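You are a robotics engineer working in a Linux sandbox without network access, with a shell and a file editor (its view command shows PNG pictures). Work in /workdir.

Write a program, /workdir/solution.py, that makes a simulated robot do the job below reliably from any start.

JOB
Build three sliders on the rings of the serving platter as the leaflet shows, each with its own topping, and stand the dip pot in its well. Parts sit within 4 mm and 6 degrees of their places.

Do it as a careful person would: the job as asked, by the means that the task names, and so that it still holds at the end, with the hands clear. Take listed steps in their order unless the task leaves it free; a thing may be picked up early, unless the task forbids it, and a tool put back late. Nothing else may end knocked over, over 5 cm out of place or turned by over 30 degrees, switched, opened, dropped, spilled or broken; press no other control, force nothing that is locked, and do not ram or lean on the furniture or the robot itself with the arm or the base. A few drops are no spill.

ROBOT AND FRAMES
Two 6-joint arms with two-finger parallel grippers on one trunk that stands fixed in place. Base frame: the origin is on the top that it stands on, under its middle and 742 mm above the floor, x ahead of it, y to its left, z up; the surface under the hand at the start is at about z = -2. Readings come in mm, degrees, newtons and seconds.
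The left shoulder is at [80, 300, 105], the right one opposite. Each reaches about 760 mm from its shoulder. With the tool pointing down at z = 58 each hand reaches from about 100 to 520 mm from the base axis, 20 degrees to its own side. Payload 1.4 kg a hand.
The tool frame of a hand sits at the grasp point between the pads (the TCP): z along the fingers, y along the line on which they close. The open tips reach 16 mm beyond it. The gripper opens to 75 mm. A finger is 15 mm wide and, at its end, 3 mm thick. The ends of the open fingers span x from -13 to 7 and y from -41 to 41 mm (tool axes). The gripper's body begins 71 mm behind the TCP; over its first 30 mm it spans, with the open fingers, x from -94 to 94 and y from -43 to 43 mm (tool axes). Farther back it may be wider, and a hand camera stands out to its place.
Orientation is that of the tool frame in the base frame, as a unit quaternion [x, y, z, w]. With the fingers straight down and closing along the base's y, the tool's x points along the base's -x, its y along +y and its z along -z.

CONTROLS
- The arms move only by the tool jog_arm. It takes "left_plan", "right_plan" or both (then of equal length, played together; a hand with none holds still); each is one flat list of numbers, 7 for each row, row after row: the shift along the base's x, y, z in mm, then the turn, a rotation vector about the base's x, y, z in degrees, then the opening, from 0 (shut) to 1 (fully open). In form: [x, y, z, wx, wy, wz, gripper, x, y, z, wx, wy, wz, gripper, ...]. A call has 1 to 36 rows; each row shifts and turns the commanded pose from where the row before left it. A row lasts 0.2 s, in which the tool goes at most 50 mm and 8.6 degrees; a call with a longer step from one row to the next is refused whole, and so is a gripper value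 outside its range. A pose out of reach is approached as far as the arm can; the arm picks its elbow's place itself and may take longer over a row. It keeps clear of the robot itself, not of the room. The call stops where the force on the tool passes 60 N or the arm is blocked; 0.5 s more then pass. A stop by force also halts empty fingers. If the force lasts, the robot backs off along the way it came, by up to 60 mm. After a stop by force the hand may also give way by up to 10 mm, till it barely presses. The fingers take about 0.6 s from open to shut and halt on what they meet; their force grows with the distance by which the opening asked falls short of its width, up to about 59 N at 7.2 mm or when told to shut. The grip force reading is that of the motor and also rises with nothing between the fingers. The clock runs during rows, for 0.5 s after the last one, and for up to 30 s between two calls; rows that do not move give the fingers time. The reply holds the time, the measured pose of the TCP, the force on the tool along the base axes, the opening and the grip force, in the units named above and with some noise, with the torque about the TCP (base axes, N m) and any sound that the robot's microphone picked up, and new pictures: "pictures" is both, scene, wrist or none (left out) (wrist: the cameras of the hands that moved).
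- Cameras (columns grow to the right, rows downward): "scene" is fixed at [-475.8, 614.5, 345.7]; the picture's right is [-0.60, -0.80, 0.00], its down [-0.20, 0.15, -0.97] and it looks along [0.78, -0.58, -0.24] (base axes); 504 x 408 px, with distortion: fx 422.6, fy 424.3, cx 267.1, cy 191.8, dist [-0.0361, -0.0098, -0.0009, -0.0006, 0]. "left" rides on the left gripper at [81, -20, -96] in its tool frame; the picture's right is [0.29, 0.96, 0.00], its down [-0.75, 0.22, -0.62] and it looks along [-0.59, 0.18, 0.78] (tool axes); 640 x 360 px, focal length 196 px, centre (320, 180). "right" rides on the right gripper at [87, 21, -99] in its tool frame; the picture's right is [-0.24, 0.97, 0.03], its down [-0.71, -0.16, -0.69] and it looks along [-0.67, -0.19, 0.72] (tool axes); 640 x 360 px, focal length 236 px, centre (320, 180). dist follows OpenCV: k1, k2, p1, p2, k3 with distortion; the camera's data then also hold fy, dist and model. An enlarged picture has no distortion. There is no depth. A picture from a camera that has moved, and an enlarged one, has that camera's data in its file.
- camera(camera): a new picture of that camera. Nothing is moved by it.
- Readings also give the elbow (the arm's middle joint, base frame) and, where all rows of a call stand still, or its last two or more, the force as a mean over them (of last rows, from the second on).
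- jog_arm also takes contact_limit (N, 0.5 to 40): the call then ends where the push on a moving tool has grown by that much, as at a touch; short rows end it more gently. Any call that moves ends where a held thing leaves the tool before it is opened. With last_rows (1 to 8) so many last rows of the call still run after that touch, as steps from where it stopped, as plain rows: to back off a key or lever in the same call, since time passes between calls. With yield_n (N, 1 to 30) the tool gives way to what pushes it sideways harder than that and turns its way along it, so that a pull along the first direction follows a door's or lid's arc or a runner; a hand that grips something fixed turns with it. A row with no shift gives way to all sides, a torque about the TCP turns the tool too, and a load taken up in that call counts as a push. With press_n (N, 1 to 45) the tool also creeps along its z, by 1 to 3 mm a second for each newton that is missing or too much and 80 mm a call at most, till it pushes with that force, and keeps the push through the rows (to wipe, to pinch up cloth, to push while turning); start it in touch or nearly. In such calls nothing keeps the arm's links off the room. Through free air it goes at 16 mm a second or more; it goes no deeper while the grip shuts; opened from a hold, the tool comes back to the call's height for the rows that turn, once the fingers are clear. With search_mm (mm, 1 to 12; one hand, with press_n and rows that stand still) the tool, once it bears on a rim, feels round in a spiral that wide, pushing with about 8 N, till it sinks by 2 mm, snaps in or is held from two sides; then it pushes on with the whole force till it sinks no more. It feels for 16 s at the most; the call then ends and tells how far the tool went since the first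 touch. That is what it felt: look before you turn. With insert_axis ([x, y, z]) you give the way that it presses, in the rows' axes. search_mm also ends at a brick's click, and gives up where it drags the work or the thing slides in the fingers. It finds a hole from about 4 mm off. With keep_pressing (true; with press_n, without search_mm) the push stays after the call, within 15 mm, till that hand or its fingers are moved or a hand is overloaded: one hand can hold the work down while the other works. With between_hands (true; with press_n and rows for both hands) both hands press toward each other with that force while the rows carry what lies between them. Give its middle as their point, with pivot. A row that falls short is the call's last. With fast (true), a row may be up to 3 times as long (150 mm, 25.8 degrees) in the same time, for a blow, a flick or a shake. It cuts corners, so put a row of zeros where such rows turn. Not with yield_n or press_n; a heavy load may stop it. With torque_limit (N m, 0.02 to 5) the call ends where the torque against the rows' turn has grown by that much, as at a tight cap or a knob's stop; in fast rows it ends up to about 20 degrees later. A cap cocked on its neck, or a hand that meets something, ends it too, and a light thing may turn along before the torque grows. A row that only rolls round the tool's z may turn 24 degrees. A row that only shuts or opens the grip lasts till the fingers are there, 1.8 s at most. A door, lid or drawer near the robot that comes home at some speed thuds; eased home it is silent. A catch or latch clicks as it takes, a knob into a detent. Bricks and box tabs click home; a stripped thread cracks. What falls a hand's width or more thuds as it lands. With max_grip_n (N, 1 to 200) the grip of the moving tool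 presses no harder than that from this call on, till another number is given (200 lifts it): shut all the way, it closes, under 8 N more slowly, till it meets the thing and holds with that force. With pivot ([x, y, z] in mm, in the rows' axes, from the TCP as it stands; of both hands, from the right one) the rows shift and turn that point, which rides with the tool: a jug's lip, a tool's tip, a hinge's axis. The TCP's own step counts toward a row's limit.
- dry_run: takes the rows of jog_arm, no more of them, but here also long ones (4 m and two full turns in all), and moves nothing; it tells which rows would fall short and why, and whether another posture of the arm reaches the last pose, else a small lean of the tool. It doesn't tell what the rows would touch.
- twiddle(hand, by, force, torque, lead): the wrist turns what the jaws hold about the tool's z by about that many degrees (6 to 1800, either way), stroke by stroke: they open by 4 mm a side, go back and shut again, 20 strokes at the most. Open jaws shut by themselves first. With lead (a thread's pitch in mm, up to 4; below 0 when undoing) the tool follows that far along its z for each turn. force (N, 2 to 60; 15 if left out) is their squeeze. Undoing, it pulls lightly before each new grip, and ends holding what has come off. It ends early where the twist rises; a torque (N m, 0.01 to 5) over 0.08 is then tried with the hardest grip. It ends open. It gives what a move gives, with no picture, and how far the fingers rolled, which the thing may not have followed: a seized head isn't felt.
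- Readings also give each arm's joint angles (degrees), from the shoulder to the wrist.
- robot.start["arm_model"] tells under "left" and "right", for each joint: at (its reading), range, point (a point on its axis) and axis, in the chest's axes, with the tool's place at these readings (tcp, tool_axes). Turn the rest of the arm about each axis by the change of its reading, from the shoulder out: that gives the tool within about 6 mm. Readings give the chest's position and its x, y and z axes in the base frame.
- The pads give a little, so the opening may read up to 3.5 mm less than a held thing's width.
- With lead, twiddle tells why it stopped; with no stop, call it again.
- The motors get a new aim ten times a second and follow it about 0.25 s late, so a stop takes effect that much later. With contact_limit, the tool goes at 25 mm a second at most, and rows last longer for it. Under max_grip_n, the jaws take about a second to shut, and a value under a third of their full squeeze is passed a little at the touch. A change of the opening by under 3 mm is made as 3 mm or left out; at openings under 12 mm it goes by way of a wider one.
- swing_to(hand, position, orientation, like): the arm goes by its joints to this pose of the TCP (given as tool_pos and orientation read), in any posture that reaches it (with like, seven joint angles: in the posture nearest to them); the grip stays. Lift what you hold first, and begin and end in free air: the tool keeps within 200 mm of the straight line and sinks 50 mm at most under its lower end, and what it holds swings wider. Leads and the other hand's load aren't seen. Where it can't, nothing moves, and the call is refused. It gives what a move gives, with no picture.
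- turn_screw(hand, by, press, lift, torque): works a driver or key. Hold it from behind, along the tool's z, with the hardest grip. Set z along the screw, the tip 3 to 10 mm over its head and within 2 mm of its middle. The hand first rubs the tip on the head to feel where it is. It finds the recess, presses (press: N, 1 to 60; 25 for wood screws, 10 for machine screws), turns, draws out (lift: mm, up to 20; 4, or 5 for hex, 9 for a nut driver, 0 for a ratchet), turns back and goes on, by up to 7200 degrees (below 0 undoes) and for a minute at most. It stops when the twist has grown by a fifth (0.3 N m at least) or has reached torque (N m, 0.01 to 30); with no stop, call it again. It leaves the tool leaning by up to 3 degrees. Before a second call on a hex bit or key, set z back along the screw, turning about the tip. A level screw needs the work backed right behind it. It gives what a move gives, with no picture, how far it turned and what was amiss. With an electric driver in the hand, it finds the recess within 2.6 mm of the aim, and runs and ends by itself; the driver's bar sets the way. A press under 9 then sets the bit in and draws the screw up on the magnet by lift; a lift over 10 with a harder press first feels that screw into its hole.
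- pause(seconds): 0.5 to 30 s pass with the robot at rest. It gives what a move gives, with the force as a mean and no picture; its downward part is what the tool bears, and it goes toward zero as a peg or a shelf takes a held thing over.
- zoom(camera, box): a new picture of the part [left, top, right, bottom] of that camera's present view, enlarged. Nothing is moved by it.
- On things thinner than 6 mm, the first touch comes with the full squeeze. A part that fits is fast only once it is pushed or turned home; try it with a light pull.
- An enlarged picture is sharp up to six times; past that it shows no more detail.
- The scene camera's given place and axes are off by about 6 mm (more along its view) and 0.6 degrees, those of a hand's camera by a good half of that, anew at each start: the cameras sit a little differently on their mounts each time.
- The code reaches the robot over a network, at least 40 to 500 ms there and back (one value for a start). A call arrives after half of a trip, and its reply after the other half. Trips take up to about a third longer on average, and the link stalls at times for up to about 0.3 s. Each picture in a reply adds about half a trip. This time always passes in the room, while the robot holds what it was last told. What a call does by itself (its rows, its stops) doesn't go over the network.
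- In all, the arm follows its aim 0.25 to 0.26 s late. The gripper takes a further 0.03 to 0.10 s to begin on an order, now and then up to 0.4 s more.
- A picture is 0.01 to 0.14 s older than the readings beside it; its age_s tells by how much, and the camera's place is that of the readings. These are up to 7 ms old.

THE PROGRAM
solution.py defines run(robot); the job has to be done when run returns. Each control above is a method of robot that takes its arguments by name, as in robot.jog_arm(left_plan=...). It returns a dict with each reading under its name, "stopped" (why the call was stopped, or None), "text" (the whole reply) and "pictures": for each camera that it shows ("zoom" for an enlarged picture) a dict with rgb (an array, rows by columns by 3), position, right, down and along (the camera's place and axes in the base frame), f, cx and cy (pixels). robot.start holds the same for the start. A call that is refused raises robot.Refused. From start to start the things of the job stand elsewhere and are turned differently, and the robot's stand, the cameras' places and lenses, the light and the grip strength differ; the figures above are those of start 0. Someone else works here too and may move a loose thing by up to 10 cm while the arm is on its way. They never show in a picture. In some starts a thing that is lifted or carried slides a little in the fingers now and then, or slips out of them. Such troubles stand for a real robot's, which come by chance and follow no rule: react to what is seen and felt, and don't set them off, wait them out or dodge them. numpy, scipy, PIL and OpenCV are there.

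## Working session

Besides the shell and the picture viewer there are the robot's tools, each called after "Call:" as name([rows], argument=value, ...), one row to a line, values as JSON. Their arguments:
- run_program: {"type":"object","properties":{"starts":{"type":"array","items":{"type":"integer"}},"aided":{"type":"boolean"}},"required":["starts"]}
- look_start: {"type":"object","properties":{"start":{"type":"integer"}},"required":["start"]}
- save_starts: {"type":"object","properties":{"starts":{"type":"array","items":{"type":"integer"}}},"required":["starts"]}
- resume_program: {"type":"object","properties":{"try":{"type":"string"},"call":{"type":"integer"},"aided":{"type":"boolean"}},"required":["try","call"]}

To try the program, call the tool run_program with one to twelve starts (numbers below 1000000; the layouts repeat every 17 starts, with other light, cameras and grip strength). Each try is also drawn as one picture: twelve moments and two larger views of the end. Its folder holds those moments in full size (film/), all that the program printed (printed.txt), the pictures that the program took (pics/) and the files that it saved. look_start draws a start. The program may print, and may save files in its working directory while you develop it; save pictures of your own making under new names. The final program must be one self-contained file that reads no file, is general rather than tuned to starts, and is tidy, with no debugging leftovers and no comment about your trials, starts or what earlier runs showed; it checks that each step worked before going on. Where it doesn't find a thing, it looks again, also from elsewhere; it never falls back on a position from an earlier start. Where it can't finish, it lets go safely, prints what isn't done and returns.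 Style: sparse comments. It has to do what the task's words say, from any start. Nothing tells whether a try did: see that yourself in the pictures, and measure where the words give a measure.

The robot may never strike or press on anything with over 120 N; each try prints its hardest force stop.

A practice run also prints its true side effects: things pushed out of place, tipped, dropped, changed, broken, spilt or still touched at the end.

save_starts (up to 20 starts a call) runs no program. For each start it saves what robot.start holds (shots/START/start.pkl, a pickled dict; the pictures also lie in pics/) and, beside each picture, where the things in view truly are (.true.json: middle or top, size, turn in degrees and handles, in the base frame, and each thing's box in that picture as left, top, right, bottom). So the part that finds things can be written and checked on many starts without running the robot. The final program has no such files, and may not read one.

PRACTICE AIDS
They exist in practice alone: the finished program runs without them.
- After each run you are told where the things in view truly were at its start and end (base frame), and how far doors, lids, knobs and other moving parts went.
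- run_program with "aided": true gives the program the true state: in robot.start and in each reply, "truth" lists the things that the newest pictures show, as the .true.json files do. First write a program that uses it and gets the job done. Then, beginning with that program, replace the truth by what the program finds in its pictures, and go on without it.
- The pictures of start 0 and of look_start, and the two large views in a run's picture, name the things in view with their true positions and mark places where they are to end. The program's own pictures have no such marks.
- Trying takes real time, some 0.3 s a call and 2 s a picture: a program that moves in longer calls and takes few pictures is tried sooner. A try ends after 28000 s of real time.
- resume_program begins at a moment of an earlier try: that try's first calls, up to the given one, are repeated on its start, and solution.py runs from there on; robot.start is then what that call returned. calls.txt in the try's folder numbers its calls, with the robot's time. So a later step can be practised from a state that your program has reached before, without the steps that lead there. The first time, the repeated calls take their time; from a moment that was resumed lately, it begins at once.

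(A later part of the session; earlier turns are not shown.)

Call:
run_program(starts=[17000,17001,17002,17003,17004,17005,17006,17007,17008])

```text
start 17000: the program ran to its end; ended at 608 s after 409 calls; force stops 0; side effects: none; picture: runs/059_start17000/film.png
truly, at the start (base frame, mm): serving platter middle [270.0, 80.0, 6.0], turned -17.0 degrees; bottom bun middle [213.0, 454.0, 9.0], turned -145.0 degrees; fried patty middle [320.0, 460.0, 8.0], turned -84.0 degrees; tomato slice middle [270.0, -280.0, 6.0], turned 22.0 degrees; sesame top bun middle [423.0, 320.0, 14.0], turned 149.0 degrees; bottom bun middle [204.0, 366.0, 9.0], turned 16.0 degrees; fried patty middle [328.0, 382.0, 8.0], turned -34.0 degrees; onion slice middle [308.0, -369.0, 6.0], turned -29.0 degrees; sesame top bun middle [375.0, -274.0, 14.0], turned -150.0 degrees; bottom bun middle [253.0, 291.0, 9.0], turned 72.0 degrees; fried patty middle [336.0, 304.0, 8.0], turned 16.0 degrees; pineapple slice middle [278.0, -215.0, 6.0], turned 21.0 degrees; sesame top bun middle [390.0, -349.0, 14.0], turned -59.0 degrees; dip pot middle [386.0, -179.0, 18.0], turned -52.0 degrees; cream tray middle [376.0, -276.0, 3.0], turned -79.0 degrees; white tray middle [314.0, 381.0, 3.0], turned -84.0 degrees
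truly, at the end (base frame, mm): serving platter middle [270.0, 80.0, 6.0], turned -17.0 degrees; bottom bun middle [350.0, 26.0, 22.0], turned 116.0 degrees; fried patty middle [260.0, 52.0, 36.0], turned -177.0 degrees; sesame top bun middle [173.0, 78.0, 64.0], turned 83.0 degrees; bottom bun middle [261.0, 52.0, 22.0], turned -90.0 degrees; fried patty middle [349.0, 27.0, 36.0], turned -94.0 degrees; onion slice middle [261.0, 52.0, 47.0], turned 58.0 degrees; sesame top bun middle [260.0, 51.0, 65.0], turned -134.0 degrees; bottom bun middle [174.0, 76.0, 22.0], turned -30.0 degrees; fried patty middle [174.0, 77.0, 36.0], turned -58.0 degrees; pineapple slice middle [349.0, 26.0, 47.0], turned 59.0 degrees; sesame top bun middle [349.0, 26.0, 65.0], turned -2.0 degrees; dip pot middle [326.0, 106.0, 26.0], turned -17.0 degrees; white tray middle [314.0, 381.0, 3.0], turned -84.0 degrees; cream tray middle [376.0, -276.0, 3.0], turned -79.0 degrees; napkin middle [279.0, 643.0, 23.0], its own corners [[311.0, 692.0, -2.0], [154.0, 647.0, 6.0], [318.0, 577.0, 34.0], [405.0, 612.0, 0.0]], 21% lying open
The platter is complete.

start 17001: the program ran to its end; ended at 494 s after 425 calls; force stops 0; side effects: none; picture: runs/059_start17001/film.png
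truly, at the start (base frame, mm): serving platter middle [251.0, 17.0, 2.0], turned -44.0 degrees; bottom bun middle [255.0, 424.0, 5.0], turned 77.0 degrees; fried patty middle [345.0, 416.0, 4.0], turned -91.0 degrees; tomato slice middle [233.0, 242.0, 2.0], turned -155.0 degrees; sesame top bun middle [419.0, 279.0, 11.0], turned 18.0 degrees; bottom bun middle [253.0, 317.0, 5.0], turned 155.0 degrees; fried patty middle [344.0, 337.0, 4.0], turned -41.0 degrees; onion slice middle [254.0, -417.0, 2.0], turned -42.0 degrees; sesame top bun middle [337.0, -340.0, 11.0], turned 169.0 degrees; bottom bun middle [237.0, -343.0, 5.0], turned -175.0 degrees; fried patty middle [342.0, 259.0, 4.0], turned 9.0 degrees; pineapple slice middle [260.0, -259.0, 2.0], turned 8.0 degrees; sesame top bun middle [338.0, -428.0, 11.0], turned -91.0 degrees; dip pot middle [372.0, -265.0, 15.0], turned 100.0 degrees; cream tray middle [341.0, -341.0, -2.0], turned -92.0 degrees; white tray middle [330.0, 338.0, -2.0], turned -91.0 degrees
truly, at the end (base frame, mm): serving platter middle [251.0, 17.0, 2.0], turned -44.0 degrees; bottom bun middle [157.0, 63.0, 19.0], turned -54.0 degrees; fried patty middle [228.0, -5.0, 34.0], turned 165.0 degrees; tomato slice middle [158.0, 64.0, 47.0], turned -144.0 degrees; sesame top bun middle [228.0, -7.0, 66.0], turned -41.0 degrees; bottom bun middle [229.0, -5.0, 19.0], turned 79.0 degrees; fried patty middle [298.0, -76.0, 34.0], turned -106.0 degrees; onion slice middle [228.0, -6.0, 47.0], turned 51.0 degrees; sesame top bun middle [158.0, 64.0, 66.0], turned -121.0 degrees; bottom bun middle [297.0, -74.0, 19.0], turned -97.0 degrees; fried patty middle [157.0, 64.0, 34.0], turned -61.0 degrees; pineapple slice middle [299.0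, -76.0, 47.0], turned 0.0 degrees; sesame top bun middle [301.0, -76.0, 67.0], turned 28.0 degrees; dip pot middle [317.0, 14.0, 23.0], turned 143.0 degrees; white tray middle [330.0, 337.0, -2.0], turned -91.0 degrees; cream tray middle [341.0, -341.0, -2.0], turned -92.0 degrees
The platter is complete.

start 17002: the program ran to its end; ended at 477 s after 420 calls; force stops 0; side effects: none; picture: runs/059_start17002/film.png
truly, at the start (base frame, mm): serving platter middle [297.0, -193.0, 3.0], turned -155.0 degrees; bottom bun middle [278.0, 200.0, 6.0], turned 159.0 degrees; fried patty middle [358.0, 218.0, 5.0], turned -88.0 degrees; tomato slice middle [272.0, 129.0, 3.0], turned 36.0 degrees; sesame top bun middle [357.0, -422.0, 11.0], turned 26.0 degrees; bottom bun middle [249.0, -494.0, 6.0], turned 180.0 degrees; fried patty middle [361.0, 134.0, 5.0], turned -38.0 degrees; onion slice middle [278.0, -582.0, 3.0], turned -38.0 degrees; sesame top bun middle [372.0, -520.0, 11.0], turned 52.0 degrees; bottom bun middle [245.0, 46.0, 6.0], turned -113.0 degrees; fried patty middle [363.0, 51.0, 5.0], turned 12.0 degrees; pineapple slice middle [273.0, -415.0, 3.0], turned 12.0 degrees; sesame top bun middle [450.0, 56.0, 11.0], turned 112.0 degrees; dip pot middle [357.0, -586.0, 15.0], turned 94.0 degrees; napkin middle [335.0, 400.0, 19.0], its own corners [[370.0, 447.0, -6.0], [211.0, 411.0, 2.0], [369.0, 332.0, 30.0], [459.0, 361.0, -4.0]], 21% lying open; cream tray middle [365.0, -496.0, 0.0], turned -88.0 degrees
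truly, at the end (base frame, mm): serving platter middle [297.0, -193.0, 3.0], turned -155.0 degrees; bottom bun middle [284.0, -165.0, 19.0], turned 130.0 degrees; fried patty middle [369.0, -125.0, 33.0], turned -127.0 degrees; tomato slice middle [370.0, -125.0, 45.0], turned 3.0 degrees; sesame top bun middle [197.0, -205.0, 65.0], turned 42.0 degrees; bottom bun middle [368.0, -125.0, 19.0], turned -126.0 degrees; fried patty middle [284.0, -165.0, 34.0], turned -74.0 degrees; onion slice middle [284.0, -166.0, 45.0], turned 43.0 degrees; sesame top bun middle [284.0, -165.0, 64.0], turned 117.0 degrees; bottom bun middle [198.0, -205.0, 19.0], turned -167.0 degrees; fried patty middle [198.0, -205.0, 34.0], turned -33.0 degrees; sesame top bun middle [370.0, -125.0, 63.0], turned 88.0 degrees; dip pot middle [275.0, -253.0, 23.0], turned 168.0 degrees; napkin middle [335.0, 400.0, 19.0], its own corners [[370.0, 447.0, -6.0], [211.0, 411.0, 2.0], [369.0, 332.0, 30.0], [459.0, 361.0, -4.0]], 21% lying open; cream tray middle [365.0, -496.0, 0.0], turned -88.0 degrees; white tray middle [346.0, 134.0, 0.0], turned -88.0 degrees
The platter is complete.

start 17003: the program ran to its end; ended at 610 s after 471 calls; force stops 0; side effects: none; picture: runs/059_start17003/film.png
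truly, at the start (base frame, mm): serving platter middle [344.0, -207.0, 9.0], turned 95.0 degrees; bottom bun middle [262.0, -552.0, 12.0], turned 62.0 degrees; fried patty middle [375.0, 190.0, 11.0], turned -90.0 degrees; tomato slice middle [279.0, 175.0, 8.0], turned -55.0 degrees; sesame top bun middle [349.0, -613.0, 18.0], turned -92.0 degrees; bottom bun middle [265.0, 96.0, 12.0], turned 63.0 degrees; fried patty middle [376.0, 108.0, 11.0], turned -40.0 degrees; onion slice middle [263.0, -622.0, 8.0], turned -38.0 degrees; sesame top bun middle [371.0, -542.0, 18.0], turned 102.0 degrees; bottom bun middle [300.0, 19.0, 12.0], turned -160.0 degrees; fried patty middle [376.0, 26.0, 11.0], turned 10.0 degrees; pineapple slice middle [258.0, -459.0, 9.0], turned 12.0 degrees; sesame top bun middle [463.0, 64.0, 18.0], turned 68.0 degrees; dip pot middle [373.0, -454.0, 22.0], turned 25.0 degrees; napkin middle [351.0, 369.0, 25.0], its own corners [[388.0, 415.0, 0.0], [227.0, 385.0, 8.0], [383.0, 299.0, 35.0], [473.0, 325.0, 2.0]], 21% lying open; cream tray middle [348.0, -538.0, 5.0], turned -88.0 degrees
truly, at the end (base frame, mm): serving platter middle [344.0, -207.0, 9.0], turned 95.0 degrees; bottom bun middle [372.0, -455.0, 12.0], turned 96.0 degrees; fried patty middle [368.0, -105.0, 41.0], turned -112.0 degrees; tomato slice middle [308.0, -325.0, 23.0], turned -128.0 degrees; sesame top bun middle [349.0, -613.0, 18.0], turned -92.0 degrees; bottom bun middle [369.0, -106.0, 26.0], turned 33.0 degrees; fried patty middle [299.0, -237.0, 25.0], turned -110.0 degrees; onion slice middle [419.0, -239.0, 23.0], turned -75.0 degrees; sesame top bun middle [371.0, -542.0, 18.0], turned 102.0 degrees; bottom bun middle [376.0, -204.0, 26.0],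 turned 148.0 degrees; fried patty middle [259.0, -460.0, 11.0], turned -89.0 degrees; pineapple slice middle [368.0, -104.0, 54.0], turned 81.0 degrees; sesame top bun middle [463.0, 64.0, 18.0], turned 68.0 degrees; dip pot middle [294.0, -161.0, 30.0], turned 83.0 degrees; napkin middle [351.0, 369.0, 25.0], its own corners [[388.0, 415.0, 0.0], [227.0, 385.0, 8.0], [383.0, 299.0, 35.0], [473.0, 325.0, 2.0]], 21% lying open; cream tray middle [348.0, -538.0, 5.0], turned -88.0 degrees
Stopped: there is no way to carry the bottom bun to its place. Not in place: bottom bun, bottom bun, patty, patty, tomato, onion, top bun, top bun, top bun

start 17004: the program ran to its end; ended at 469 s after 400 calls; force stops 0; side effects: none; picture: runs/059_start17004/film.png
truly, at the start (base frame, mm): serving platter middle [303.0, 52.0, 8.0], turned 85.0 degrees; bottom bun middle [316.0, 468.0, 11.0], turned -94.0 degrees; fried patty middle [398.0, 478.0, 10.0], turned -90.0 degrees; tomato slice middle [283.0, 313.0, 8.0], turned -115.0 degrees; sesame top bun middle [386.0, -179.0, 17.0], turned -92.0 degrees; bottom bun middle [295.0, 385.0, 11.0], turned -111.0 degrees; fried patty middle [398.0, 398.0, 10.0], turned -40.0 degrees; onion slice middle [290.0, -327.0, 8.0], turned -42.0 degrees; sesame top bun middle [377.0, -252.0, 17.0], turned -86.0 degrees; bottom bun middle [285.0, -253.0, 11.0], turned 175.0 degrees; fried patty middle [398.0, 318.0, 10.0], turned 10.0 degrees; pineapple slice middle [295.0, -167.0, 8.0], turned 8.0 degrees; sesame top bun middle [364.0, -332.0, 17.0], turned 117.0 degrees; dip pot middle [480.0, 321.0, 21.0], turned 145.0 degrees; cream tray middle [378.0, -250.0, 5.0], turned -92.0 degrees; white tray middle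 [383.0, 398.0, 5.0], turned -90.0 degrees
truly, at the end (base frame, mm): serving platter middle [303.0, 52.0, 8.0], turned 85.0 degrees; bottom bun middle [342.0, 145.0, 25.0], turned -155.0 degrees; fried patty middle [342.0, 145.0, 40.0], turned 164.0 degrees; tomato slice middle [324.0, -48.0, 51.0], turned 150.0 degrees; sesame top bun middle [342.0, 146.0, 71.0], turned -85.0 degrees; bottom bun middle [335.0, 50.0, 25.0], turned -171.0 degrees; fried patty middle [325.0, -47.0, 40.0], turned -97.0 degrees; onion slice middle [333.0, 49.0, 51.0], turned 16.0 degrees; sesame top bun middle [325.0, -47.0, 70.0], turned -52.0 degrees; bottom bun middle [326.0, -47.0, 25.0], turned -153.0 degrees; fried patty middle [334.0, 49.0, 40.0], turned -25.0 degrees; pineapple slice middle [343.0, 146.0, 52.0], turned 43.0 degrees; sesame top bun middle [333.0, 49.0, 70.0], turned -145.0 degrees; dip pot middle [264.0, 103.0, 29.0], turned 99.0 degrees; white tray middle [383.0, 398.0, 5.0], turned -90.0 degrees; cream tray middle [378.0, -250.0, 5.0], turned -92.0 degrees
The platter is complete.

start 17005: the program ran to its end; ended at 623 s after 490 calls; force stops 0; side effects: none; picture: runs/059_start17005/film.png
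truly, at the start (base frame, mm): serving platter middle [248.0, 113.0, 8.0], turned -25.0 degrees; bottom bun middle [187.0, 523.0, 11.0], turned -151.0 degrees; fried patty middle [280.0, 526.0, 10.0], turned -83.0 degrees; tomato slice middle [246.0, -246.0, 8.0], turned -152.0 degrees; sesame top bun middle [409.0, 385.0, 17.0], turned -170.0 degrees; bottom bun middle [173.0, 448.0, 11.0], turned 99.0 degrees; fried patty middle [290.0, 442.0, 10.0], turned -33.0 degrees; onion slice middle [271.0, -330.0, 8.0], turned -34.0 degrees; sesame top bun middle [356.0, -166.0, 17.0], turned -49.0 degrees; bottom bun middle [190.0, 341.0, 11.0], turned -130.0 degrees; fried patty middle [300.0, 359.0, 10.0], turned 17.0 degrees; pineapple slice middle [254.0, -163.0, 9.0], turned 16.0 degrees; sesame top bun middle [396.0, -298.0, 17.0], turned -108.0 degrees; dip pot middle [384.0, -224.0, 20.0], turned -136.0 degrees; cream tray middle [352.0, -237.0, 5.0], turned -84.0 degrees; slider platter leaflet middle [572.0, 159.0, 132.0], turned -83.0 degrees
truly, at the end (base frame, mm): serving platter middle [248.0, 113.0, 8.0], turned -25.0 degrees; bottom bun middle [321.0, 46.0, 24.0], turned 100.0 degrees; fried patty middle [151.0, 125.0, 38.0], turned 174.0 degrees; tomato slice middle [151.0, 126.0, 50.0], turned -70.0 degrees; sesame top bun middle [151.0, 124.0, 68.0], turned 140.0 degrees; bottom bun middle [236.0, 86.0, 24.0], turned -35.0 degrees; onion slice middle [234.0, 86.0, 50.0], turned 61.0 degrees; sesame top bun middle [235.0, 86.0, 68.0], turned -8.0 degrees; bottom bun middle [150.0, 124.0, 24.0], turned 113.0 degrees; fried patty middle [321.0, 47.0, 38.0], turned -44.0 degrees; pineapple slice middle [320.0, 47.0, 50.0], turned 33.0 degrees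; sesame top bun middle [321.0, 46.0, 69.0], turned -30.0 degrees; dip pot middle [307.0, 132.0, 28.0], turned -58.0 degrees; white tray middle [275.0, 434.0, 5.0], turned -83.0 degrees; cream tray middle [352.0, -237.0, 5.0], turned -84.0 degrees; napkin middle [237.0, 699.0, 25.0], its own corners [[268.0, 748.0, 0.0], [112.0, 701.0, 8.0], [276.0, 633.0, 35.0], [363.0, 669.0, 2.0]], 21% lying open
The platter is complete.

start 17006: the program ran to its end; ended at 620 s after 418 calls; force stops 0; side effects: none; picture: runs/059_start17006/film.png
truly, at the start (base frame, mm): serving platter middle [242.0, 42.0, 5.0], turned -8.0 degrees; bottom bun middle [249.0, 431.0, 8.0], turned 130.0 degrees; fried patty middle [361.0, 443.0, 7.0], turned -88.0 degrees; tomato slice middle [284.0, 350.0, 5.0], turned -59.0 degrees; sesame top bun middle [448.0, 296.0, 14.0], turned 179.0 degrees; bottom bun middle [307.0, -324.0, 8.0], turned 99.0 degrees; fried patty middle [365.0, 361.0, 7.0], turned -38.0 degrees; onion slice middle [307.0, -398.0, 5.0], turned -47.0 degrees; sesame top bun middle [410.0, -330.0, 14.0], turned -55.0 degrees; bottom bun middle [255.0, 278.0, 8.0], turned -147.0 degrees; fried patty middle [368.0, 278.0, 7.0], turned 12.0 degrees; pineapple slice middle [328.0, -235.0, 6.0], turned 3.0 degrees; sesame top bun middle [402.0, -419.0, 14.0], turned 159.0 degrees; dip pot middle [422.0, -256.0, 18.0], turned 32.0 degrees; cream tray middle [405.0, -328.0, 2.0], turned -97.0 degrees; white tray middle [350.0, 360.0, 2.0], turned -88.0 degrees
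truly, at the end (base frame, mm): serving platter middle [242.0, 42.0, 5.0], turned -8.0 degrees; bottom bun middle [238.0, 10.0, 22.0], turned 41.0 degrees; fried patty middle [332.0, -3.0, 37.0], turned -180.0 degrees; sesame top bun middle [238.0, 10.0, 68.0], turned 123.0 degrees; bottom bun middle [142.0, 24.0, 22.0], turned 170.0 degrees; fried patty middle [141.0, 26.0, 37.0], turned -87.0 degrees; sesame top bun middle [141.0, 23.0, 68.0], turned 5.0 degrees; bottom bun middle [333.0, -3.0, 22.0], turned 175.0 degrees; fried patty middle [238.0, 10.0, 37.0], turned -41.0 degrees; pineapple slice middle [333.0, -3.0, 49.0], turned 6.0 degrees; sesame top bun middle [332.0, -4.0, 69.0], turned -88.0 degrees; dip pot middle [296.0, 81.0, 26.0], turned 80.0 degrees; white tray middle [350.0, 360.0, 2.0], turned -88.0 degrees; cream tray middle [405.0, -328.0, 2.0], turned -97.0 degrees; napkin middle [341.0, 618.0, 22.0], its own corners [[377.0, 665.0, -3.0], [217.0, 632.0, 5.0], [374.0, 550.0, 32.0], [464.0, 577.0, -1.0]], 21% lying open
The platter is complete.

start 17007: the program ran to its end; ended at 618 s after 437 calls; force stops 0; side effects: none; picture: runs/059_start17007/film.png
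truly, at the start (base frame, mm): serving platter middle [236.0, 23.0, 5.0], turned -22.0 degrees; bottom bun middle [262.0, -320.0, 8.0], turned 168.0 degrees; fried patty middle [395.0, 375.0, 7.0], turned -94.0 degrees; tomato slice middle [273.0, 376.0, 5.0], turned 6.0 degrees; sesame top bun middle [331.0, -253.0, 14.0], turned -84.0 degrees; bottom bun middle [263.0, 294.0, 8.0], turned 102.0 degrees; fried patty middle [389.0, 292.0, 7.0], turned -44.0 degrees; onion slice middle [238.0, -413.0, 5.0], turned -44.0 degrees; sesame top bun middle [473.0, 220.0, 14.0], turned -120.0 degrees; bottom bun middle [291.0, 223.0, 8.0], turned 5.0 degrees; fried patty middle [384.0, 209.0, 7.0], turned 6.0 degrees; pineapple slice middle [249.0, -247.0, 6.0], turned 6.0 degrees; sesame top bun middle [337.0, -325.0, 14.0], turned -87.0 degrees; dip pot middle [351.0, -419.0, 18.0], turned -143.0 degrees; white tray middle [375.0, 293.0, 2.0], turned -94.0 degrees; cream tray middle [332.0, -336.0, 2.0], turned -94.0 degrees
truly, at the end (base frame, mm): serving platter middle [236.0, 23.0, 5.0], turned -22.0 degrees; bottom bun middle [137.0, 29.0, 21.0], turned -110.0 degrees; sesame top bun middle [138.0, 29.0, 65.0], turned -29.0 degrees; fried patty middle [313.0, -41.0, 36.0], turned -99.0 degrees; sesame top bun middle [312.0, -42.0, 67.0], turned -163.0 degrees; bottom bun middle [311.0, -40.0, 22.0], turned -32.0 degrees; fried patty middle [138.0, 30.0, 36.0], turned -12.0 degrees; pineapple slice middle [313.0, -40.0, 48.0], turned 57.0 degrees; sesame top bun middle [225.0, -4.0, 66.0], turned 15.0 degrees; dip pot middle [297.0, 45.0, 25.0], turned -64.0 degrees; cream tray middle [332.0, -336.0, 2.0], turned -94.0 degrees; white tray middle [375.0, 293.0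, 2.0], turned -94.0 degrees; napkin middle [381.0, 548.0, 22.0], its own corners [[420.0, 592.0, -3.0], [258.0, 571.0, 5.0], [409.0, 477.0, 32.0], [500.0, 497.0, -1.0]], 21% lying open
The platter is complete.

start 17008: the program ran to its end; ended at 659 s after 538 calls; force stops 0; side effects: none; picture: runs/059_start17008/film.png
truly, at the start (base frame, mm): serving platter middle [332.0, 128.0, 7.0], turned 16.0 degrees; bottom bun middle [326.0, 503.0, 9.0], turned 175.0 degrees; fried patty middle [419.0, 497.0, 8.0], turned -95.0 degrees; tomato slice middle [288.0, 345.0, 6.0], turned -7.0 degrees; sesame top bun middle [362.0, -221.0, 15.0], turned 97.0 degrees; bottom bun middle [324.0, 415.0, 9.0], turned 157.0 degrees; fried patty middle [411.0, 413.0, 8.0], turned -45.0 degrees; onion slice middle [238.0, -287.0, 6.0], turned -45.0 degrees; sesame top bun middle [494.0, 366.0, 15.0], turned 114.0 degrees; bottom bun middle [256.0, -209.0, 9.0], turned 59.0 degrees; fried patty middle [403.0, 330.0, 8.0], turned 5.0 degrees; sesame top bun middle [352.0, -307.0, 15.0], turned 75.0 degrees; dip pot middle [359.0, -150.0, 20.0], turned -59.0 degrees; white tray middle [396.0, 415.0, 3.0], turned -96.0 degrees; cream tray middle [335.0, -212.0, 3.0], turned -95.0 degrees; slider platter leaflet middle [625.0, 76.0, 130.0], turned -96.0 degrees
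truly, at the end (base frame, mm): serving platter middle [332.0, 128.0, 7.0], turned 16.0 degrees; fried patty middle [434.0, 123.0, 39.0], turned 168.0 degrees; sesame top bun middle [245.0, 71.0, 70.0], turned 116.0 degrees; bottom bun middle [434.0, 124.0, 24.0], turned 117.0 degrees; sesame top bun middle [341.0, 99.0, 70.0], turned 78.0 degrees; pineapple slice middle [435.0, 124.0, 52.0], turned 46.0 degrees; sesame top bun middle [436.0, 124.0, 71.0], turned 137.0 degrees; dip pot middle [369.0, 186.0, 28.0], turned -25.0 degrees; white tray middle [396.0, 415.0, 3.0], turned -96.0 degrees; cream tray middle [335.0, -212.0, 3.0], turned -95.0 degrees; napkin middle [413.0, 675.0, 23.0], its own corners [[455.0, 717.0, -2.0], [292.0, 704.0, 6.0], [438.0, 603.0, 33.0], [530.0, 619.0, 0.0]], 21% lying open
The platter is complete.
```

```bash
cd /workdir && ls runs | tail -12 && ls runs/059_start17003 && cat runs/059_start17003/printed.txt | tail -30 && cmp solution.py dev/final_v4.py && echo same
```

```text
058_start509
058_start520
058_start522
059_start17000
059_start17001
059_start17002
059_start17003
059_start17004
059_start17005
059_start17006
059_start17007
059_start17008
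calls.txt
film
film.png
pics
printed.txt
solution.py
Stopped: there is no way to carry the bottom bun to its place. Not in place: bottom bun, bottom bun, patty, patty, tomato, onion, top bun, top bun, top bun
same
```

```bash
cd /workdir && cat dev/src/f_job.py
```

```text
# Stations of a hand: degrees outward, reach and height.
SURVEY = [(25, 290, 140), (10, 290, 140), (15, 160, 145), (0, 160, 145), (-45, 160, 145), (-25, 290, 140)]
SEARCH = [(30, 340, 135), (-10, 220, 140), (-50, 280, 140), (-70, 220, 140), (-40, 340, 135), (0, 340, 135),
          (40, 220, 140), (-20, 160, 145), (-15, 340, 135), (20, 220, 140), (-65, 350, 135), (-90, 200, 140)]
PARKED, READY = (35, 180, 145), (0, 250, 140)
MEETING = np.array([290., 0., 220.])
SQUEEZE = {'dip pot': 9., 'bottom bun': 1.5, 'tomato': 1.5, 'top bun': 1.5}


class Job:
    def __init__(self, robot):
        self.robot = robot
        self.arms = [Arm(name, robot.start) for name in ('left', 'right')]
        self.scene = Scene(self.arms)
        self.planner = Planner(self.scene)
        self.active, self.served, self.doubted = self.arms[0], {}, {}
        self.knocked, self.wedged = set(), set()

    # Moving

    def jog(self, steps, rest=1, **options):
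        plans = {arm.name + '_plan': [float(v) for row in rows + [[0] * 6] * rest for v in (*row, arm.opening / 75)]
                 for arm, rows in steps.items()}
        reply = readings = self.robot.jog_arm(**plans, **options)
        if reply['stopped']:
            # Fingers that have lost their part need this long to show it.
            readings = self.robot.pause(seconds=1.5)
        for arm in self.arms:
            arm.read(readings)
            arm.last_view = None
        if reply['stopped'] or any('reach' in k or 'sound' in k for k in reply): print('   !!', reply['stopped'], [(k, v) for k, v in reply.items() if 'reach' in k or 'sound' in k])  #D
        return reply

    def move(self, goals, stride=42., **options):
        """Moves hands to true poses, by at most stride mm a row."""
        ends = {arm: arm.reading_within_reach(*pose) for arm, pose in goals.items()}
        for n in range(1, 35):
            steps = {}
            for arm, end in ends.items():
                poses = sweep(arm, arm.p, arm.R, *end, n)
                steps[arm] = [np.r_[q - p, rotvec(S @ R.T) / DEG] for (p, R), (q, S) in zip(poses, poses[1:])]
            if all(norm(row[:3]) <= stride and norm(row[3:]) <= 8.4 for rows in steps.values() for row in rows):
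                return self.jog(steps, **options)
        self.move({arm: sweep(arm, *arm.pose(), *pose, 2)[1] for arm, pose in goals.items()}, stride)
        return self.move(goals, stride, **options)

    def settle(self, arm, point, target, across, above):
        """Steps a point of the hand down to just above a target. Single rows are the arm's most exact moves."""
        last, aim = np.zeros(2), arm.p[2]
        for attempt in range(14):
            p, R = arm.pose()
            miss = target - p - R @ point
            gap, off = -miss[2], norm(miss[:2])
            print('      settle', -miss)  #D
            if gap < above and off < across * (1 if gap > 0 else 1.6) + 0.1 * max(attempt - 3, 0):
                return True
            if arm.p[2] > aim + 7 or (arm.held and not self.holding(arm)):
                break
            height = max(gap / 2 - 1, 0.6 * above) + 0.7 * min(off, 2)
            shift = np.r_[miss[:2], min(height - gap, 0)] if gap > 0 else 2.5 * UP
            overshot = gap > 0 and miss[:2] @ last < -0.4 * last @ last
            shift = shift / max(2 if overshot else 1, norm(shift) / 8)
            self.jog({arm: [arm.nudge(shift)]}, rest=0)
            last, aim = miss[:2] * (off > 1), aim + shift[2]
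        return False

    def travel(self, arm, p, R):
        """Up, over and down to a pose. False if the held part is lost on the way."""
        start_p, start_R = arm.pose()
        height = self.planner.travel_height(arm, p, R)
        legs = [(np.r_[p[:2], max(height, p[2])], R)]
        if start_p[2] < height - 3:
            legs.insert(0, (np.r_[start_p[:2], height + 2], start_R))
        if p[2] < height - 3:
            legs.append((p, R))
        for pose in legs:
            for _ in range(3):
                stopped = self.move({arm: pose}, 28. if arm.held else 42.)['stopped']
                print('      travel', pose[0], arm.pose()[0] - pose[0], arm.width)  #D
                if arm.held and not self.holding(arm):
                    return False
                if norm(arm.pose()[0] - pose[0]) < 8:
                    break
                if stopped and 'left the tool' not in stopped:
                    raise Unfinished(f'the {arm.name} arm is blocked')
        return True

    def park(self, arm):
        p, R = arm.station(*PARKED)
        if norm(arm.pose()[0] - p) > 30:
            self.travel(arm, p, R)

    def make_room(self, arm):
        self.park(self.arms[arm is self.arms[0]])
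        self.active = arm

    # Looking

    def close_up(self, arm, point):
        """An enlarged picture round a point of the tool frame."""
        view = View(self.robot.start['pictures'][arm.name])
        view.p, view.R = arm.eye, arm.eye_axes
        half = np.array([16, 9]) * round(view.f / 26)
        middle = np.clip(view.project(point), half, view.cover.shape[::-1] - half).astype(int)
        return self.robot.zoom(camera=arm.name, box=np.r_[middle - half, middle + half].tolist())['pictures']['zoom']

    def look(self, arm):
        """Takes a picture and brings the map up to date with it."""
        scene = self.scene
        view = scene.add(arm, self.robot.camera(camera=arm.name)['pictures'][arm.name])
        view.absent = scene.update(view, scene.landmarks())
        print('   look', len(scene.views), [t.kind[:3] for t in view.seen], 'absent', [t.kind for t in view.absent], view.slack[:3], round(scene.size, 4))  #D
        for part in view.absent:
            if part in scene.parts and (found := scene.discover(view, [part.kind])):
                print('   moved', part.kind, part.p, found.p)  #D
                scene.parts[scene.parts.index(part)] = found
        for old in scene.views[:-1]:
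            old.image = old.cover = None
        return view

    def inspect(self, arm, part):
        """Measures a part in a close view. False if it has moved; one that is not there goes off the map."""
        scene, before, (p, R) = self.scene, part.p, arm.pose()
        if part not in scene.parts:
            return False
        view = scene.add(arm, self.close_up(arm, (part.p + HEIGHT[part.kind] / 2 * UP - p) @ R))
        if part.rest is None and part.kind != 'dip pot':
            scene.find_rest(view, part)
        elif part in self.knocked and part.kind != 'dip pot':
            scene.find_aside(view, part)
        scene.update(view, [part])
        print('   inspect', len(scene.views), part.kind, part in view.seen, part.p - before, view.slack[:3])  #D
        if part not in view.seen:
            scene.parts.remove(part)
        elif part.kind == 'dip pot' and scene.sighted(view, view.seen[part])[1][2, 2] < np.cos(4.5 * DEG):
            part.rest = None
            scene.adjust()
        return part in view.seen and apart(part.p, before) < 10

    def calibrate_cameras(self):
        views = {arm: [] for arm in self.arms}
        for station in reversed(SURVEY):
            self.move({arm: arm.station(*station) for arm in self.arms}, rest=2)
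            for arm in self.arms:
                view = View(self.close_up(arm, TIPS))
                view.p, view.R = arm.stated_eye, arm.eye_axes
                views[arm].append(view)
        for arm in self.arms:
            shift, score = fingertips(views[arm], arm.width)
            print('   tips', arm.name, shift, round(score, 2))  #D
            if score < 0.25:
                raise Unfinished(f'the {arm.name} camera does not show the fingertips')
            arm.eye = arm.stated_eye + shift

    def survey(self):
        scene = self.scene
        self.calibrate_cameras()
        for arm in self.arms:
            scene.add(arm, self.robot.start['pictures'][arm.name])
            arm.opening = 0.
        for station in SURVEY:
            reply = self.move({arm: arm.station(*station) for arm in self.arms}, rest=2, pictures='wrist')
            for arm in self.arms:
                scene.add(arm, reply['pictures'][arm.name])
        stations = list(SEARCH)
        while True:
            self.move({arm: arm.station(*PARKED) for arm in self.arms})
            missing = scene.take_stock()
            print('stock', missing, scene.common[:3], scene.size)  #D
            if not missing:
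                scene.learn_looks()
                return scene.find_trays()
            if not stations:
                raise Unfinished('not found: ' + ', '.join(missing))
            for arm in self.arms:
                for station in stations[:3]:
                    reply = self.move({arm: arm.station(*station)}, rest=2, pictures='wrist')
                    scene.add(arm, reply['pictures'][arm.name])
                self.move({arm: arm.station(*PARKED)})
            del stations[:3]

    def viewpoints(self, arms, place):
        """Takes pictures from above where the first hand is, then from ever farther from a place."""
        p, R = arms[0].pose()
        stops = [(arm, arm.station(*station)) for arm in arms for station in SURVEY + SEARCH]
        stops.sort(key=lambda stop: apart(stop[1][0], place) + 100 * (stop[0] is not arms[0]))
        for arm, pose in [(arms[0], (np.r_[p[:2], 135], R))] + stops:
            self.make_room(arm)
            self.travel(arm, *pose)
            yield self.look(arm)

    def search_parts(self):
        scene, arms = self.scene, self.arms if self.active is self.arms[0] else self.arms[::-1]
        for view in self.viewpoints(arms, self.active.p):
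            while (kinds := scene.missing()) and (found := scene.discover(view, either_way_up(kinds))):
                print('   found', found.kind, found.p, found.R[:, 2])  #D
                scene.parts.append(found)
                self.doubt(self.tops_near(found.p, 85))
            if not scene.missing():
                return
        raise Unfinished('not found again: ' + ', '.join(scene.missing()))

    def search_platter(self, arm):
        scene = self.scene
        for view in islice(self.viewpoints([arm], scene.platter.p), 10):
            if scene.platter not in view.seen and not self.served:
                scene.refind_platter(view)
            print('   platter search', scene.platter.p, scene.platter in view.seen)  #D
            if scene.shows_platter(view):
                return True
        return False

    # Handling

    @staticmethod
    def hold(arm):
        """How far the tips are below the held part's top, and how far they have closed past its width."""
        held, kind = arm.held, arm.held.part.kind
        return (held.p - TIPS) @ held.R[:, 2] + HEIGHT[kind] * held.size, 2 * RADIUS[kind] * held.size - arm.width

    def holding(self, arm):
        depth, pinch = self.hold(arm)
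        return depth > 0 and -5 < pinch < 20 and (arm.width > arm.opening + 1.5 or arm.squeeze > 0.5)

    def grasp(self, arm, part):
        arm.opening, across = 0., 2 * RADIUS[part.kind] * self.scene.size
        for _ in range(2):
            self.jog({arm: []}, rest=4, max_grip_n=SQUEEZE.get(OVERTURNED.get(part.kind, part.kind), 3.))
        print('   width', part.kind, round(arm.width - across, 1))  #D
        (p, R), squash = arm.pose(), np.diag([1, min(1, (arm.width + 1) / across), 1])
        foot, bias = (part.p - p) @ R * [1, 0, 1], np.array([0.55, 0.45 * arm.side, 0])
        arm.held = SimpleNamespace(part=part, size=self.scene.size, p=foot - bias, R=squash @ R.T @ part.R, bias=bias,
                                   home=(part.p, R))
        # Fingers that are told to shut close further whenever the part slides, and may crush it.
        arm.opening = max(arm.width - 4, 0)

    def release(self, arm):
        """Opens the fingers and lifts them clear of the part."""
        kind, (depth, pinch) = arm.held.part.kind, self.hold(arm)
        if pinch > depth + 4:
            # The tips may rest on top of the part and would drag it as they open.
            print('   !! lift first', depth, pinch)  #D
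            self.jog({arm: [arm.nudge(5 * UP)]})
        arm.opening, arm.held = self.planner.opening(kind), None
        for _ in range(4):
            if arm.width < arm.opening - 3:
                self.jog({arm: []}, rest=3)
        self.rise(arm, HEIGHT[kind] + 16)

    def rise(self, arm, by):
        p, R = arm.pose()
        for _ in range(3):
            if arm.pose()[0][2] < p[2] + by - 6:
                self.move({arm: (p + by * UP, R)}, 12.)

    def see_held(self, arm):
        """Fits the held part in a close view: its seeming shift in the hand, and its axes."""
        held = arm.held
        view = self.scene.add(arm, self.close_up(arm, held.p + HEIGHT[held.part.kind] / 2 * held.R[:, 2]))
        self.scene.update(view, [])  #D
        p, R = view.hand_p + view.hand_R @ (held.p + held.bias), view.hand_R @ held.R
        best, result = 0, (np.zeros(3), held.R)
        for reach, tilt, doubt in (3., 0.2, 0), (12., 0.2, 0.05), (12., 10., 0.18):
            found = fit(view, held.part.kind, p, R, held.size, reach, tilt)
            if confirmed(view, found) and found.match - doubt > best:
                best, result = found.match - doubt, ((found.p - p) @ view.hand_R, view.hand_R.T @ found.R)
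        if not best: print('   held part not seen', arm.width)  #D
        return result

    def follow_held(self, arm, lifted=True):
        """Notes where the part has been pushed or has slid to in the fingers. False if it has left them."""
        held, down = arm.held, -arm.pose()[1][2] * [1, 0, 1]
        if self.holding(arm):
            shift, R = self.see_held(arm)
            # The distance from the camera is too uncertain to count in full.
            ray, aside = held.p - HEIGHT[held.part.kind] / 2 * down - arm.eye, np.cross([0, 1, 0], down)
            sunk = solve(np.column_stack([down, ray, [0, 1, 0]]), shift)[0]
            step = aside * (shift @ (0.78 * aside + 0.31 * down))
            print('   held', held.p, 'raw', shift, 'along', round(sunk if lifted else step @ aside, 1), rotvec(R @ inv(held.R)) / DEG, arm.width)  #D
            if lifted and (sunk > 2 or norm(R[:, 2] - held.R[:, 2]) > 5 * DEG):
                step, held.R = sunk * down, R
                print('   slid')  #D
            held.p, held.bias = held.p + step, held.bias + shift - step
        return self.holding(arm)

    def grip_pose(self, plan, above):
        part = plan.part
        axes = lean(part.R[:, 2]) if part.R[2, 2] < np.cos(5 * DEG) else np.eye(3)
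        p, R = self.planner.grip_pose(part.kind, part.p, axes, plan.yaw, plan.tilt)
        return p + above * axes[:, 2], R

    def hover(self, plan):
        """Brings the open fingers over the part. False if it has moved away."""
        arm, part = plan.arm, plan.part
        over = HEIGHT[part.kind] * self.scene.size - TIP_HEIGHT.get(part.kind, 2.5)
        self.make_room(arm)
        arm.opening = self.planner.opening(part.kind)
        self.travel(arm, *self.grip_pose(plan, max(over + 16, 36)))
        self.look(arm)
        return self.inspect(arm, part)

    def pick(self, plan):
        """Takes up the part that the hand hovers over. False if it is not held afterwards."""
        scene, arm, part = self.scene, plan.arm, plan.part
        over = HEIGHT[part.kind] * scene.size - TIP_HEIGHT.get(part.kind, 2.5)
        self.move({arm: self.grip_pose(plan, over + 6)}, 15.)
        if not self.inspect(arm, part):
            return False
        p, R = self.grip_pose(plan, over + 1)
        self.settle(arm, TIPS, p + R @ TIPS, 2.2, 9.)
        self.move({arm: self.grip_pose(plan, 4.)}, 15.)
        if not self.inspect(arm, part):
            return False
        p, R = self.grip_pose(plan, -1.2)
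        if not self.settle(arm, TIPS, p + R @ TIPS, 1.6, 2.2):
            return False
        self.grasp(arm, part)
        scene.parts.remove(part)
        foot = arm.held.p
        if self.follow_held(arm, lifted=False):
            # A part that the closing fingers push aside drags what it lies on.
            if norm(arm.held.p - foot) > 1.8:
                self.doubt(self.tops_near(part.p, 25))
            self.rise(arm, 20)
        if not self.follow_held(arm):
            self.release(arm)
        return arm.held is not None

    def hand_over(self, plan):
        """Passes an overturned part to the other hand, which takes it by its top. False if that fails."""
        giver, taker = plan.arm, plan.then.arm
        level = rot([-giver.side * 90 * DEG, 0, 0])
        offered, taker.opening = level @ attitude(0, plan.tilt), 75.
        if all(self.travel(arm, *arm.station(*READY)) for arm in (giver, taker)):
            self.move({giver: (MEETING - offered @ giver.held.p, offered)}, 28.)
            if self.holding(giver):
                self.take_over(giver, taker, plan.then.part, level @ DOWN @ rot(taker.side * 90 * DEG * UP))
            for arm in (giver, taker):
                self.move({arm: arm.station(*READY)}, 28.)
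        if giver.held:
            self.put_back(giver)
            return False
        spot = self.scene.spot(plan.stop)
        taker.held.home = spot, attitude(taker.bearing(spot), 0)
        self.make_room(taker)
        if not self.follow_held(taker):
            self.release(taker)
        return taker.held is not None

    def take_over(self, giver, taker, part, facing):
        scene, held, (p, R) = self.scene, giver.held, giver.pose()
        height, across = HEIGHT[part.kind] * scene.size, 2 * RADIUS[part.kind] * scene.size
        print('   giver', p + R @ held.p, R @ held.R[:, 2], giver.width)  #D
        part.p, part.R = p + R @ (held.p + height * held.R[:, 2]), R @ held.R @ DOWN
        for gap in height + 30, height + 8, 6, 0, 0:
            axes = facing @ lean(part.R[:, 2] @ facing)
            self.move({taker: self.planner.grip_pose(part.kind, part.p + gap * axes[:, 2], axes, 0, 0)}, 15.)
            p, R = taker.pose()
            view = scene.add(taker, self.close_up(taker, (part.p + height / 2 * axes[:, 2] - p) @ R))
            scene.parts.append(part); scene.update(view, []); scene.parts.pop()  #D
            found = fit_widely(view, part.kind, part.p, part.R, scene.size)
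            print('   offered', len(scene.views), found and (round(found.match, 2), round(found.shown, 2), (found.p - part.p) @ R, (found.p - p) @ R, found.R[:, 2] @ R / DEG))  #D
            if found and found.match > 0.55:
                part.p, part.R = found.p, found.R
            elif gap > height:
                return
        part.R = lean(part.R[:, 2])
        # Two full grips at once would dent the thin bun. The giver's lower finger bears the part till it is gripped.
        easing = [(giver, across - 4.5, 2)] * (part.kind == 'bottom bun')
        for arm, opening, rows in easing + [(taker, 0., 2), (giver, across - 1, 6), (giver, 75., 2)]:
            arm.opening = opening
            self.jog({arm: []}, rest=rows, max_grip_n=SQUEEZE[part.kind])
            print('      pass', giver.width - across, taker.width - across)  #D
        giver.held = None
        self.grasp(taker, part)
        p, R = giver.pose()
        self.move({giver: (p - 55 * facing[:, 2], R)}, 15.)
        self.follow_held(taker)

    def put_back(self, arm):
        held, (spot, R) = arm.held, arm.held.home
        if self.travel(arm, spot - R @ held.p + 20 * UP, R):
            self.settle(arm, held.p, spot, 2., 2.8)
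        self.release(arm)

    def put(self, plan, point):
        """Sets the held part down at a point of the platter's frame. Gives the part if it is seen there."""
        scene, arm, held = self.scene, plan.arm, plan.arm.held
        spot, brim = scene.spot(point), max(-point[2], 0) * scene.size
        yaw = self.planner.approach(arm, plan.part, spot, np.eye(3), plan.tilt, spot[2] + 14)[1]
        if yaw is None:
            return self.put_back(arm)

        def goal(above):
            R = attitude(yaw, plan.tilt)
            R = lean(np.cross(*(R @ held.R).T[:2])).T @ R
            return scene.spot(point) + (brim + above) * UP - R @ held.p, R

        if not self.travel(arm, *goal(headroom(arm) + 5)):
            return self.release(arm)
        if scene.platter in self.look(arm).absent:
            if not self.search_platter(arm):
                raise Unfinished('the platter is not found again')
            if apart(scene.spot(point), spot) > 10:
                return self.put(plan, point)
            self.travel(arm, *goal(headroom(arm) + 5))
        if self.follow_held(arm):
            # The farther the arm is stretched, the more it overshoots on its way down.
            self.move({arm: goal(max(8, apart(spot, arm.base) / 42))}, 15.)
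            self.look(arm)
        if self.follow_held(arm):
            if brim:
                self.settle(arm, held.p, scene.spot(point) + brim * UP, 0.7, 3.)
            self.settle(arm, held.p, scene.spot(point), 1., 2.8)
        self.release(arm)
        part = Thing(plan.part.kind, scene.spot(point), np.eye(3), on_platter(point[2]))
        stack = [layer for layer in self.served if apart(layer.p, part.p) < 25]
        scene.parts.append(part)
        self.look(arm)
        seen = self.inspect(arm, part)
        if stack:
            self.check_stack(arm, stack, apart(part.p, scene.spot(point)) if seen else np.inf)
        return part if seen else None

    def check_stack(self, arm, stack, miss):
        """A part that touches down while the hand still moves drags the layers under it along."""
        p, R = arm.pose()
        view = self.scene.add(arm, self.close_up(arm, (stack[0].p - p) @ R))
        drift = self.scene.drift(view, stack[0])
        print('   drift', drift, round(miss, 1))  #D
        if drift is not None and norm(drift) > 1.8:
            for layer in stack:
                self.scene.forget(layer)
                layer.p = layer.p + drift
            if not all(self.sits(layer, self.served[layer], 2.8) for layer in stack):
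                return self.doubt(stack)
        if miss > 4.5:
            self.doubt(stack[-1:])

    # The job

    def below(self, step):
        return [part for part, served in self.served.items() if served == step - 3 > 0]

    def tops_near(self, p, distance):
        return [part for part in self.served if apart(part.p, p) < distance and not self.scene.covered(part)]

    def doubt(self, parts):
        """These served parts may have been knocked, so their steps are taken up again."""
        self.knocked.update(parts)
        for part in parts:
            self.doubted[self.served.pop(part)] = self.scene.forget(part)
            print('   !! doubt', part.kind, part.p)  #D

    def middles(self, step):
        """What a step's part is to be centred on, in the platter's frame: its ring and the layer below."""
        point = STEPS[step][1]
        return [point] + [np.r_[self.scene.local(part.p)[:2], point[2]] for part in self.below(step)]

    def sits(self, part, step, tolerance):
        spots = [self.scene.spot(point) for point in self.middles(step)]
        level = abs(part.p[2] - spots[0][2]) < 4 and part.R[2, 2] > np.cos(3.5 * DEG)
        return part.kind == KIT[step] and level and all(apart(part.p, spot) < tolerance for spot in spots)

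    def choose(self, kind, point, avoid):
        """Plans the next carry. What is in the way is set aside first, and strays are used before fresh parts."""
        scene, spot = self.scene, self.scene.spot(point)
        loose = sorted((part for part in scene.parts if part not in self.served), key=lambda part: norm(part.p - spot))
        near = [part for part in loose if apart(part.p, spot) < 62 * scene.size or part in self.wedged]
        suited = [part for part in near if part.kind == kind][:1] or [part for part in loose if part.kind == kind]
        if overturned := [part for part in loose if part.kind in OVERTURNED]:
            plan = self.planner.turn_over(max(overturned, key=scene.top), avoid)
        elif others := [part for part in near if part not in suited]:
            plan = self.planner.aside(max(others, key=scene.top), avoid)
        else:
            plans = {part: self.planner.route(part, spot, avoid) for part in suited}
            plan = plans[min(plans, key=lambda part: plans[part].cost - 50 * (part.rest is not ON_TRAY))]
        if plan.cost > 18 and (first := self.planner.unwedge(plan, avoid)) is not plan:
            print('   !! wedged', plan.part.kind, plan.cost)  #D
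            self.wedged.add(plan.part)
            self.doubt(self.tops_near(first.part.p, 1))
            plan = first
        if plan.cost == np.inf:
            raise Unfinished(f'there is no way to carry the {kind} to its place')
        print('PLAN', kind, point, plan.arm.name, plan.part.p, 'tilt', plan.tilt, 'turn', round(plan.yaw - plan.arm.bearing(plan.part.p)), 'cost', round(plan.cost, 1), plan.stop)  #D
        return plan

    def serve(self, step):
        """Brings a part to its place on the platter, again and again until it is seen there."""
        scene, kind, point = self.scene, KIT[step], np.mean(self.middles(step), 0)
        undone, avoid, tolerance = self.undone(), [], 3.4 if kind == 'dip pot' else 2.6
        for _ in range(12):
            if scene.missing():
                self.search_parts()
            if self.undone() != undone:
                return
            plan = self.choose(kind, point, avoid)
            if not self.hover(plan):
                continue
            part = plan.part
            # A layer that has been shifted may have taken the one below along.
            if plan.stop is None and apart(self.doubted.pop(step, part).p, part.p) > 1.8 and self.below(step):
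                return self.doubt(self.below(step))
            if plan.stop is not None or not self.sits(part, step, tolerance - 0.25):
                if not self.pick(plan):
                    avoid += [(plan.arm, plan.yaw)] * (part in scene.parts)
                    continue
                if part.kind in OVERTURNED:
                    if not self.hand_over(plan):
                        continue
                    plan = plan.then
                part = self.put(plan, point if plan.stop is None else plan.stop)
            print('   placed', kind, part and ((part.p - scene.spot(STEPS[step][1])) @ scene.platter.R, scene.sighted(scene.views[-1], scene.views[-1].seen[part])[1][:2, 2] / DEG))  #D
            if part and self.sits(part, step, tolerance) and self.undone() == undone:
                self.served[part] = step
                return
            if part and plan.stop is None:
                tolerance = min(tolerance + 0.25, 3.4)
        raise Unfinished(f'the {kind} does not come to lie in its place')

    def undone(self):
        return [step for step in range(len(STEPS)) if step not in self.served.values()]

    def build(self):
        scene = self.scene

        def urgency(step):
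            """Layer by layer, and in a layer the farthest ring first, so that little is carried over fresh stacks."""
            layer = (step + 2) // 3
            kinds = KIT[3 * layer - 2:3 * layer + 1]
            sources = [part.p for part in scene.parts if part.kind in kinds and part not in self.served]
            return layer, step not in self.doubted, -sum(apart(scene.spot(STEPS[step][1]), p) for p in sources)

        self.survey()
        # The arms agree on where things are only once both have seen the platter.
        for arm in self.arms:
            if not scene.knows_platter(arm):
                self.search_platter(arm)
        for _ in range(3 * len(STEPS)):
            if not self.undone():
                return
            self.serve(min(self.undone(), key=urgency))
        raise Unfinished('the parts do not stay in their places')

    def withdraw(self):
        for arm in self.arms:
            if arm.held:
                self.put_back(arm)
            self.park(arm)


def run(robot):
    job = Job(robot)
    try:
        job.build()
        print('The platter is complete.')
    except (Unfinished, robot.Refused) as reason:
        print(f'Stopped: {reason}. Not in place:', ', '.join(KIT[step] for step in job.undone()))
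    try:
        job.withdraw()
    except (Unfinished, robot.Refused) as reason:
        print(f'The hands are not clear: {reason}.')
```

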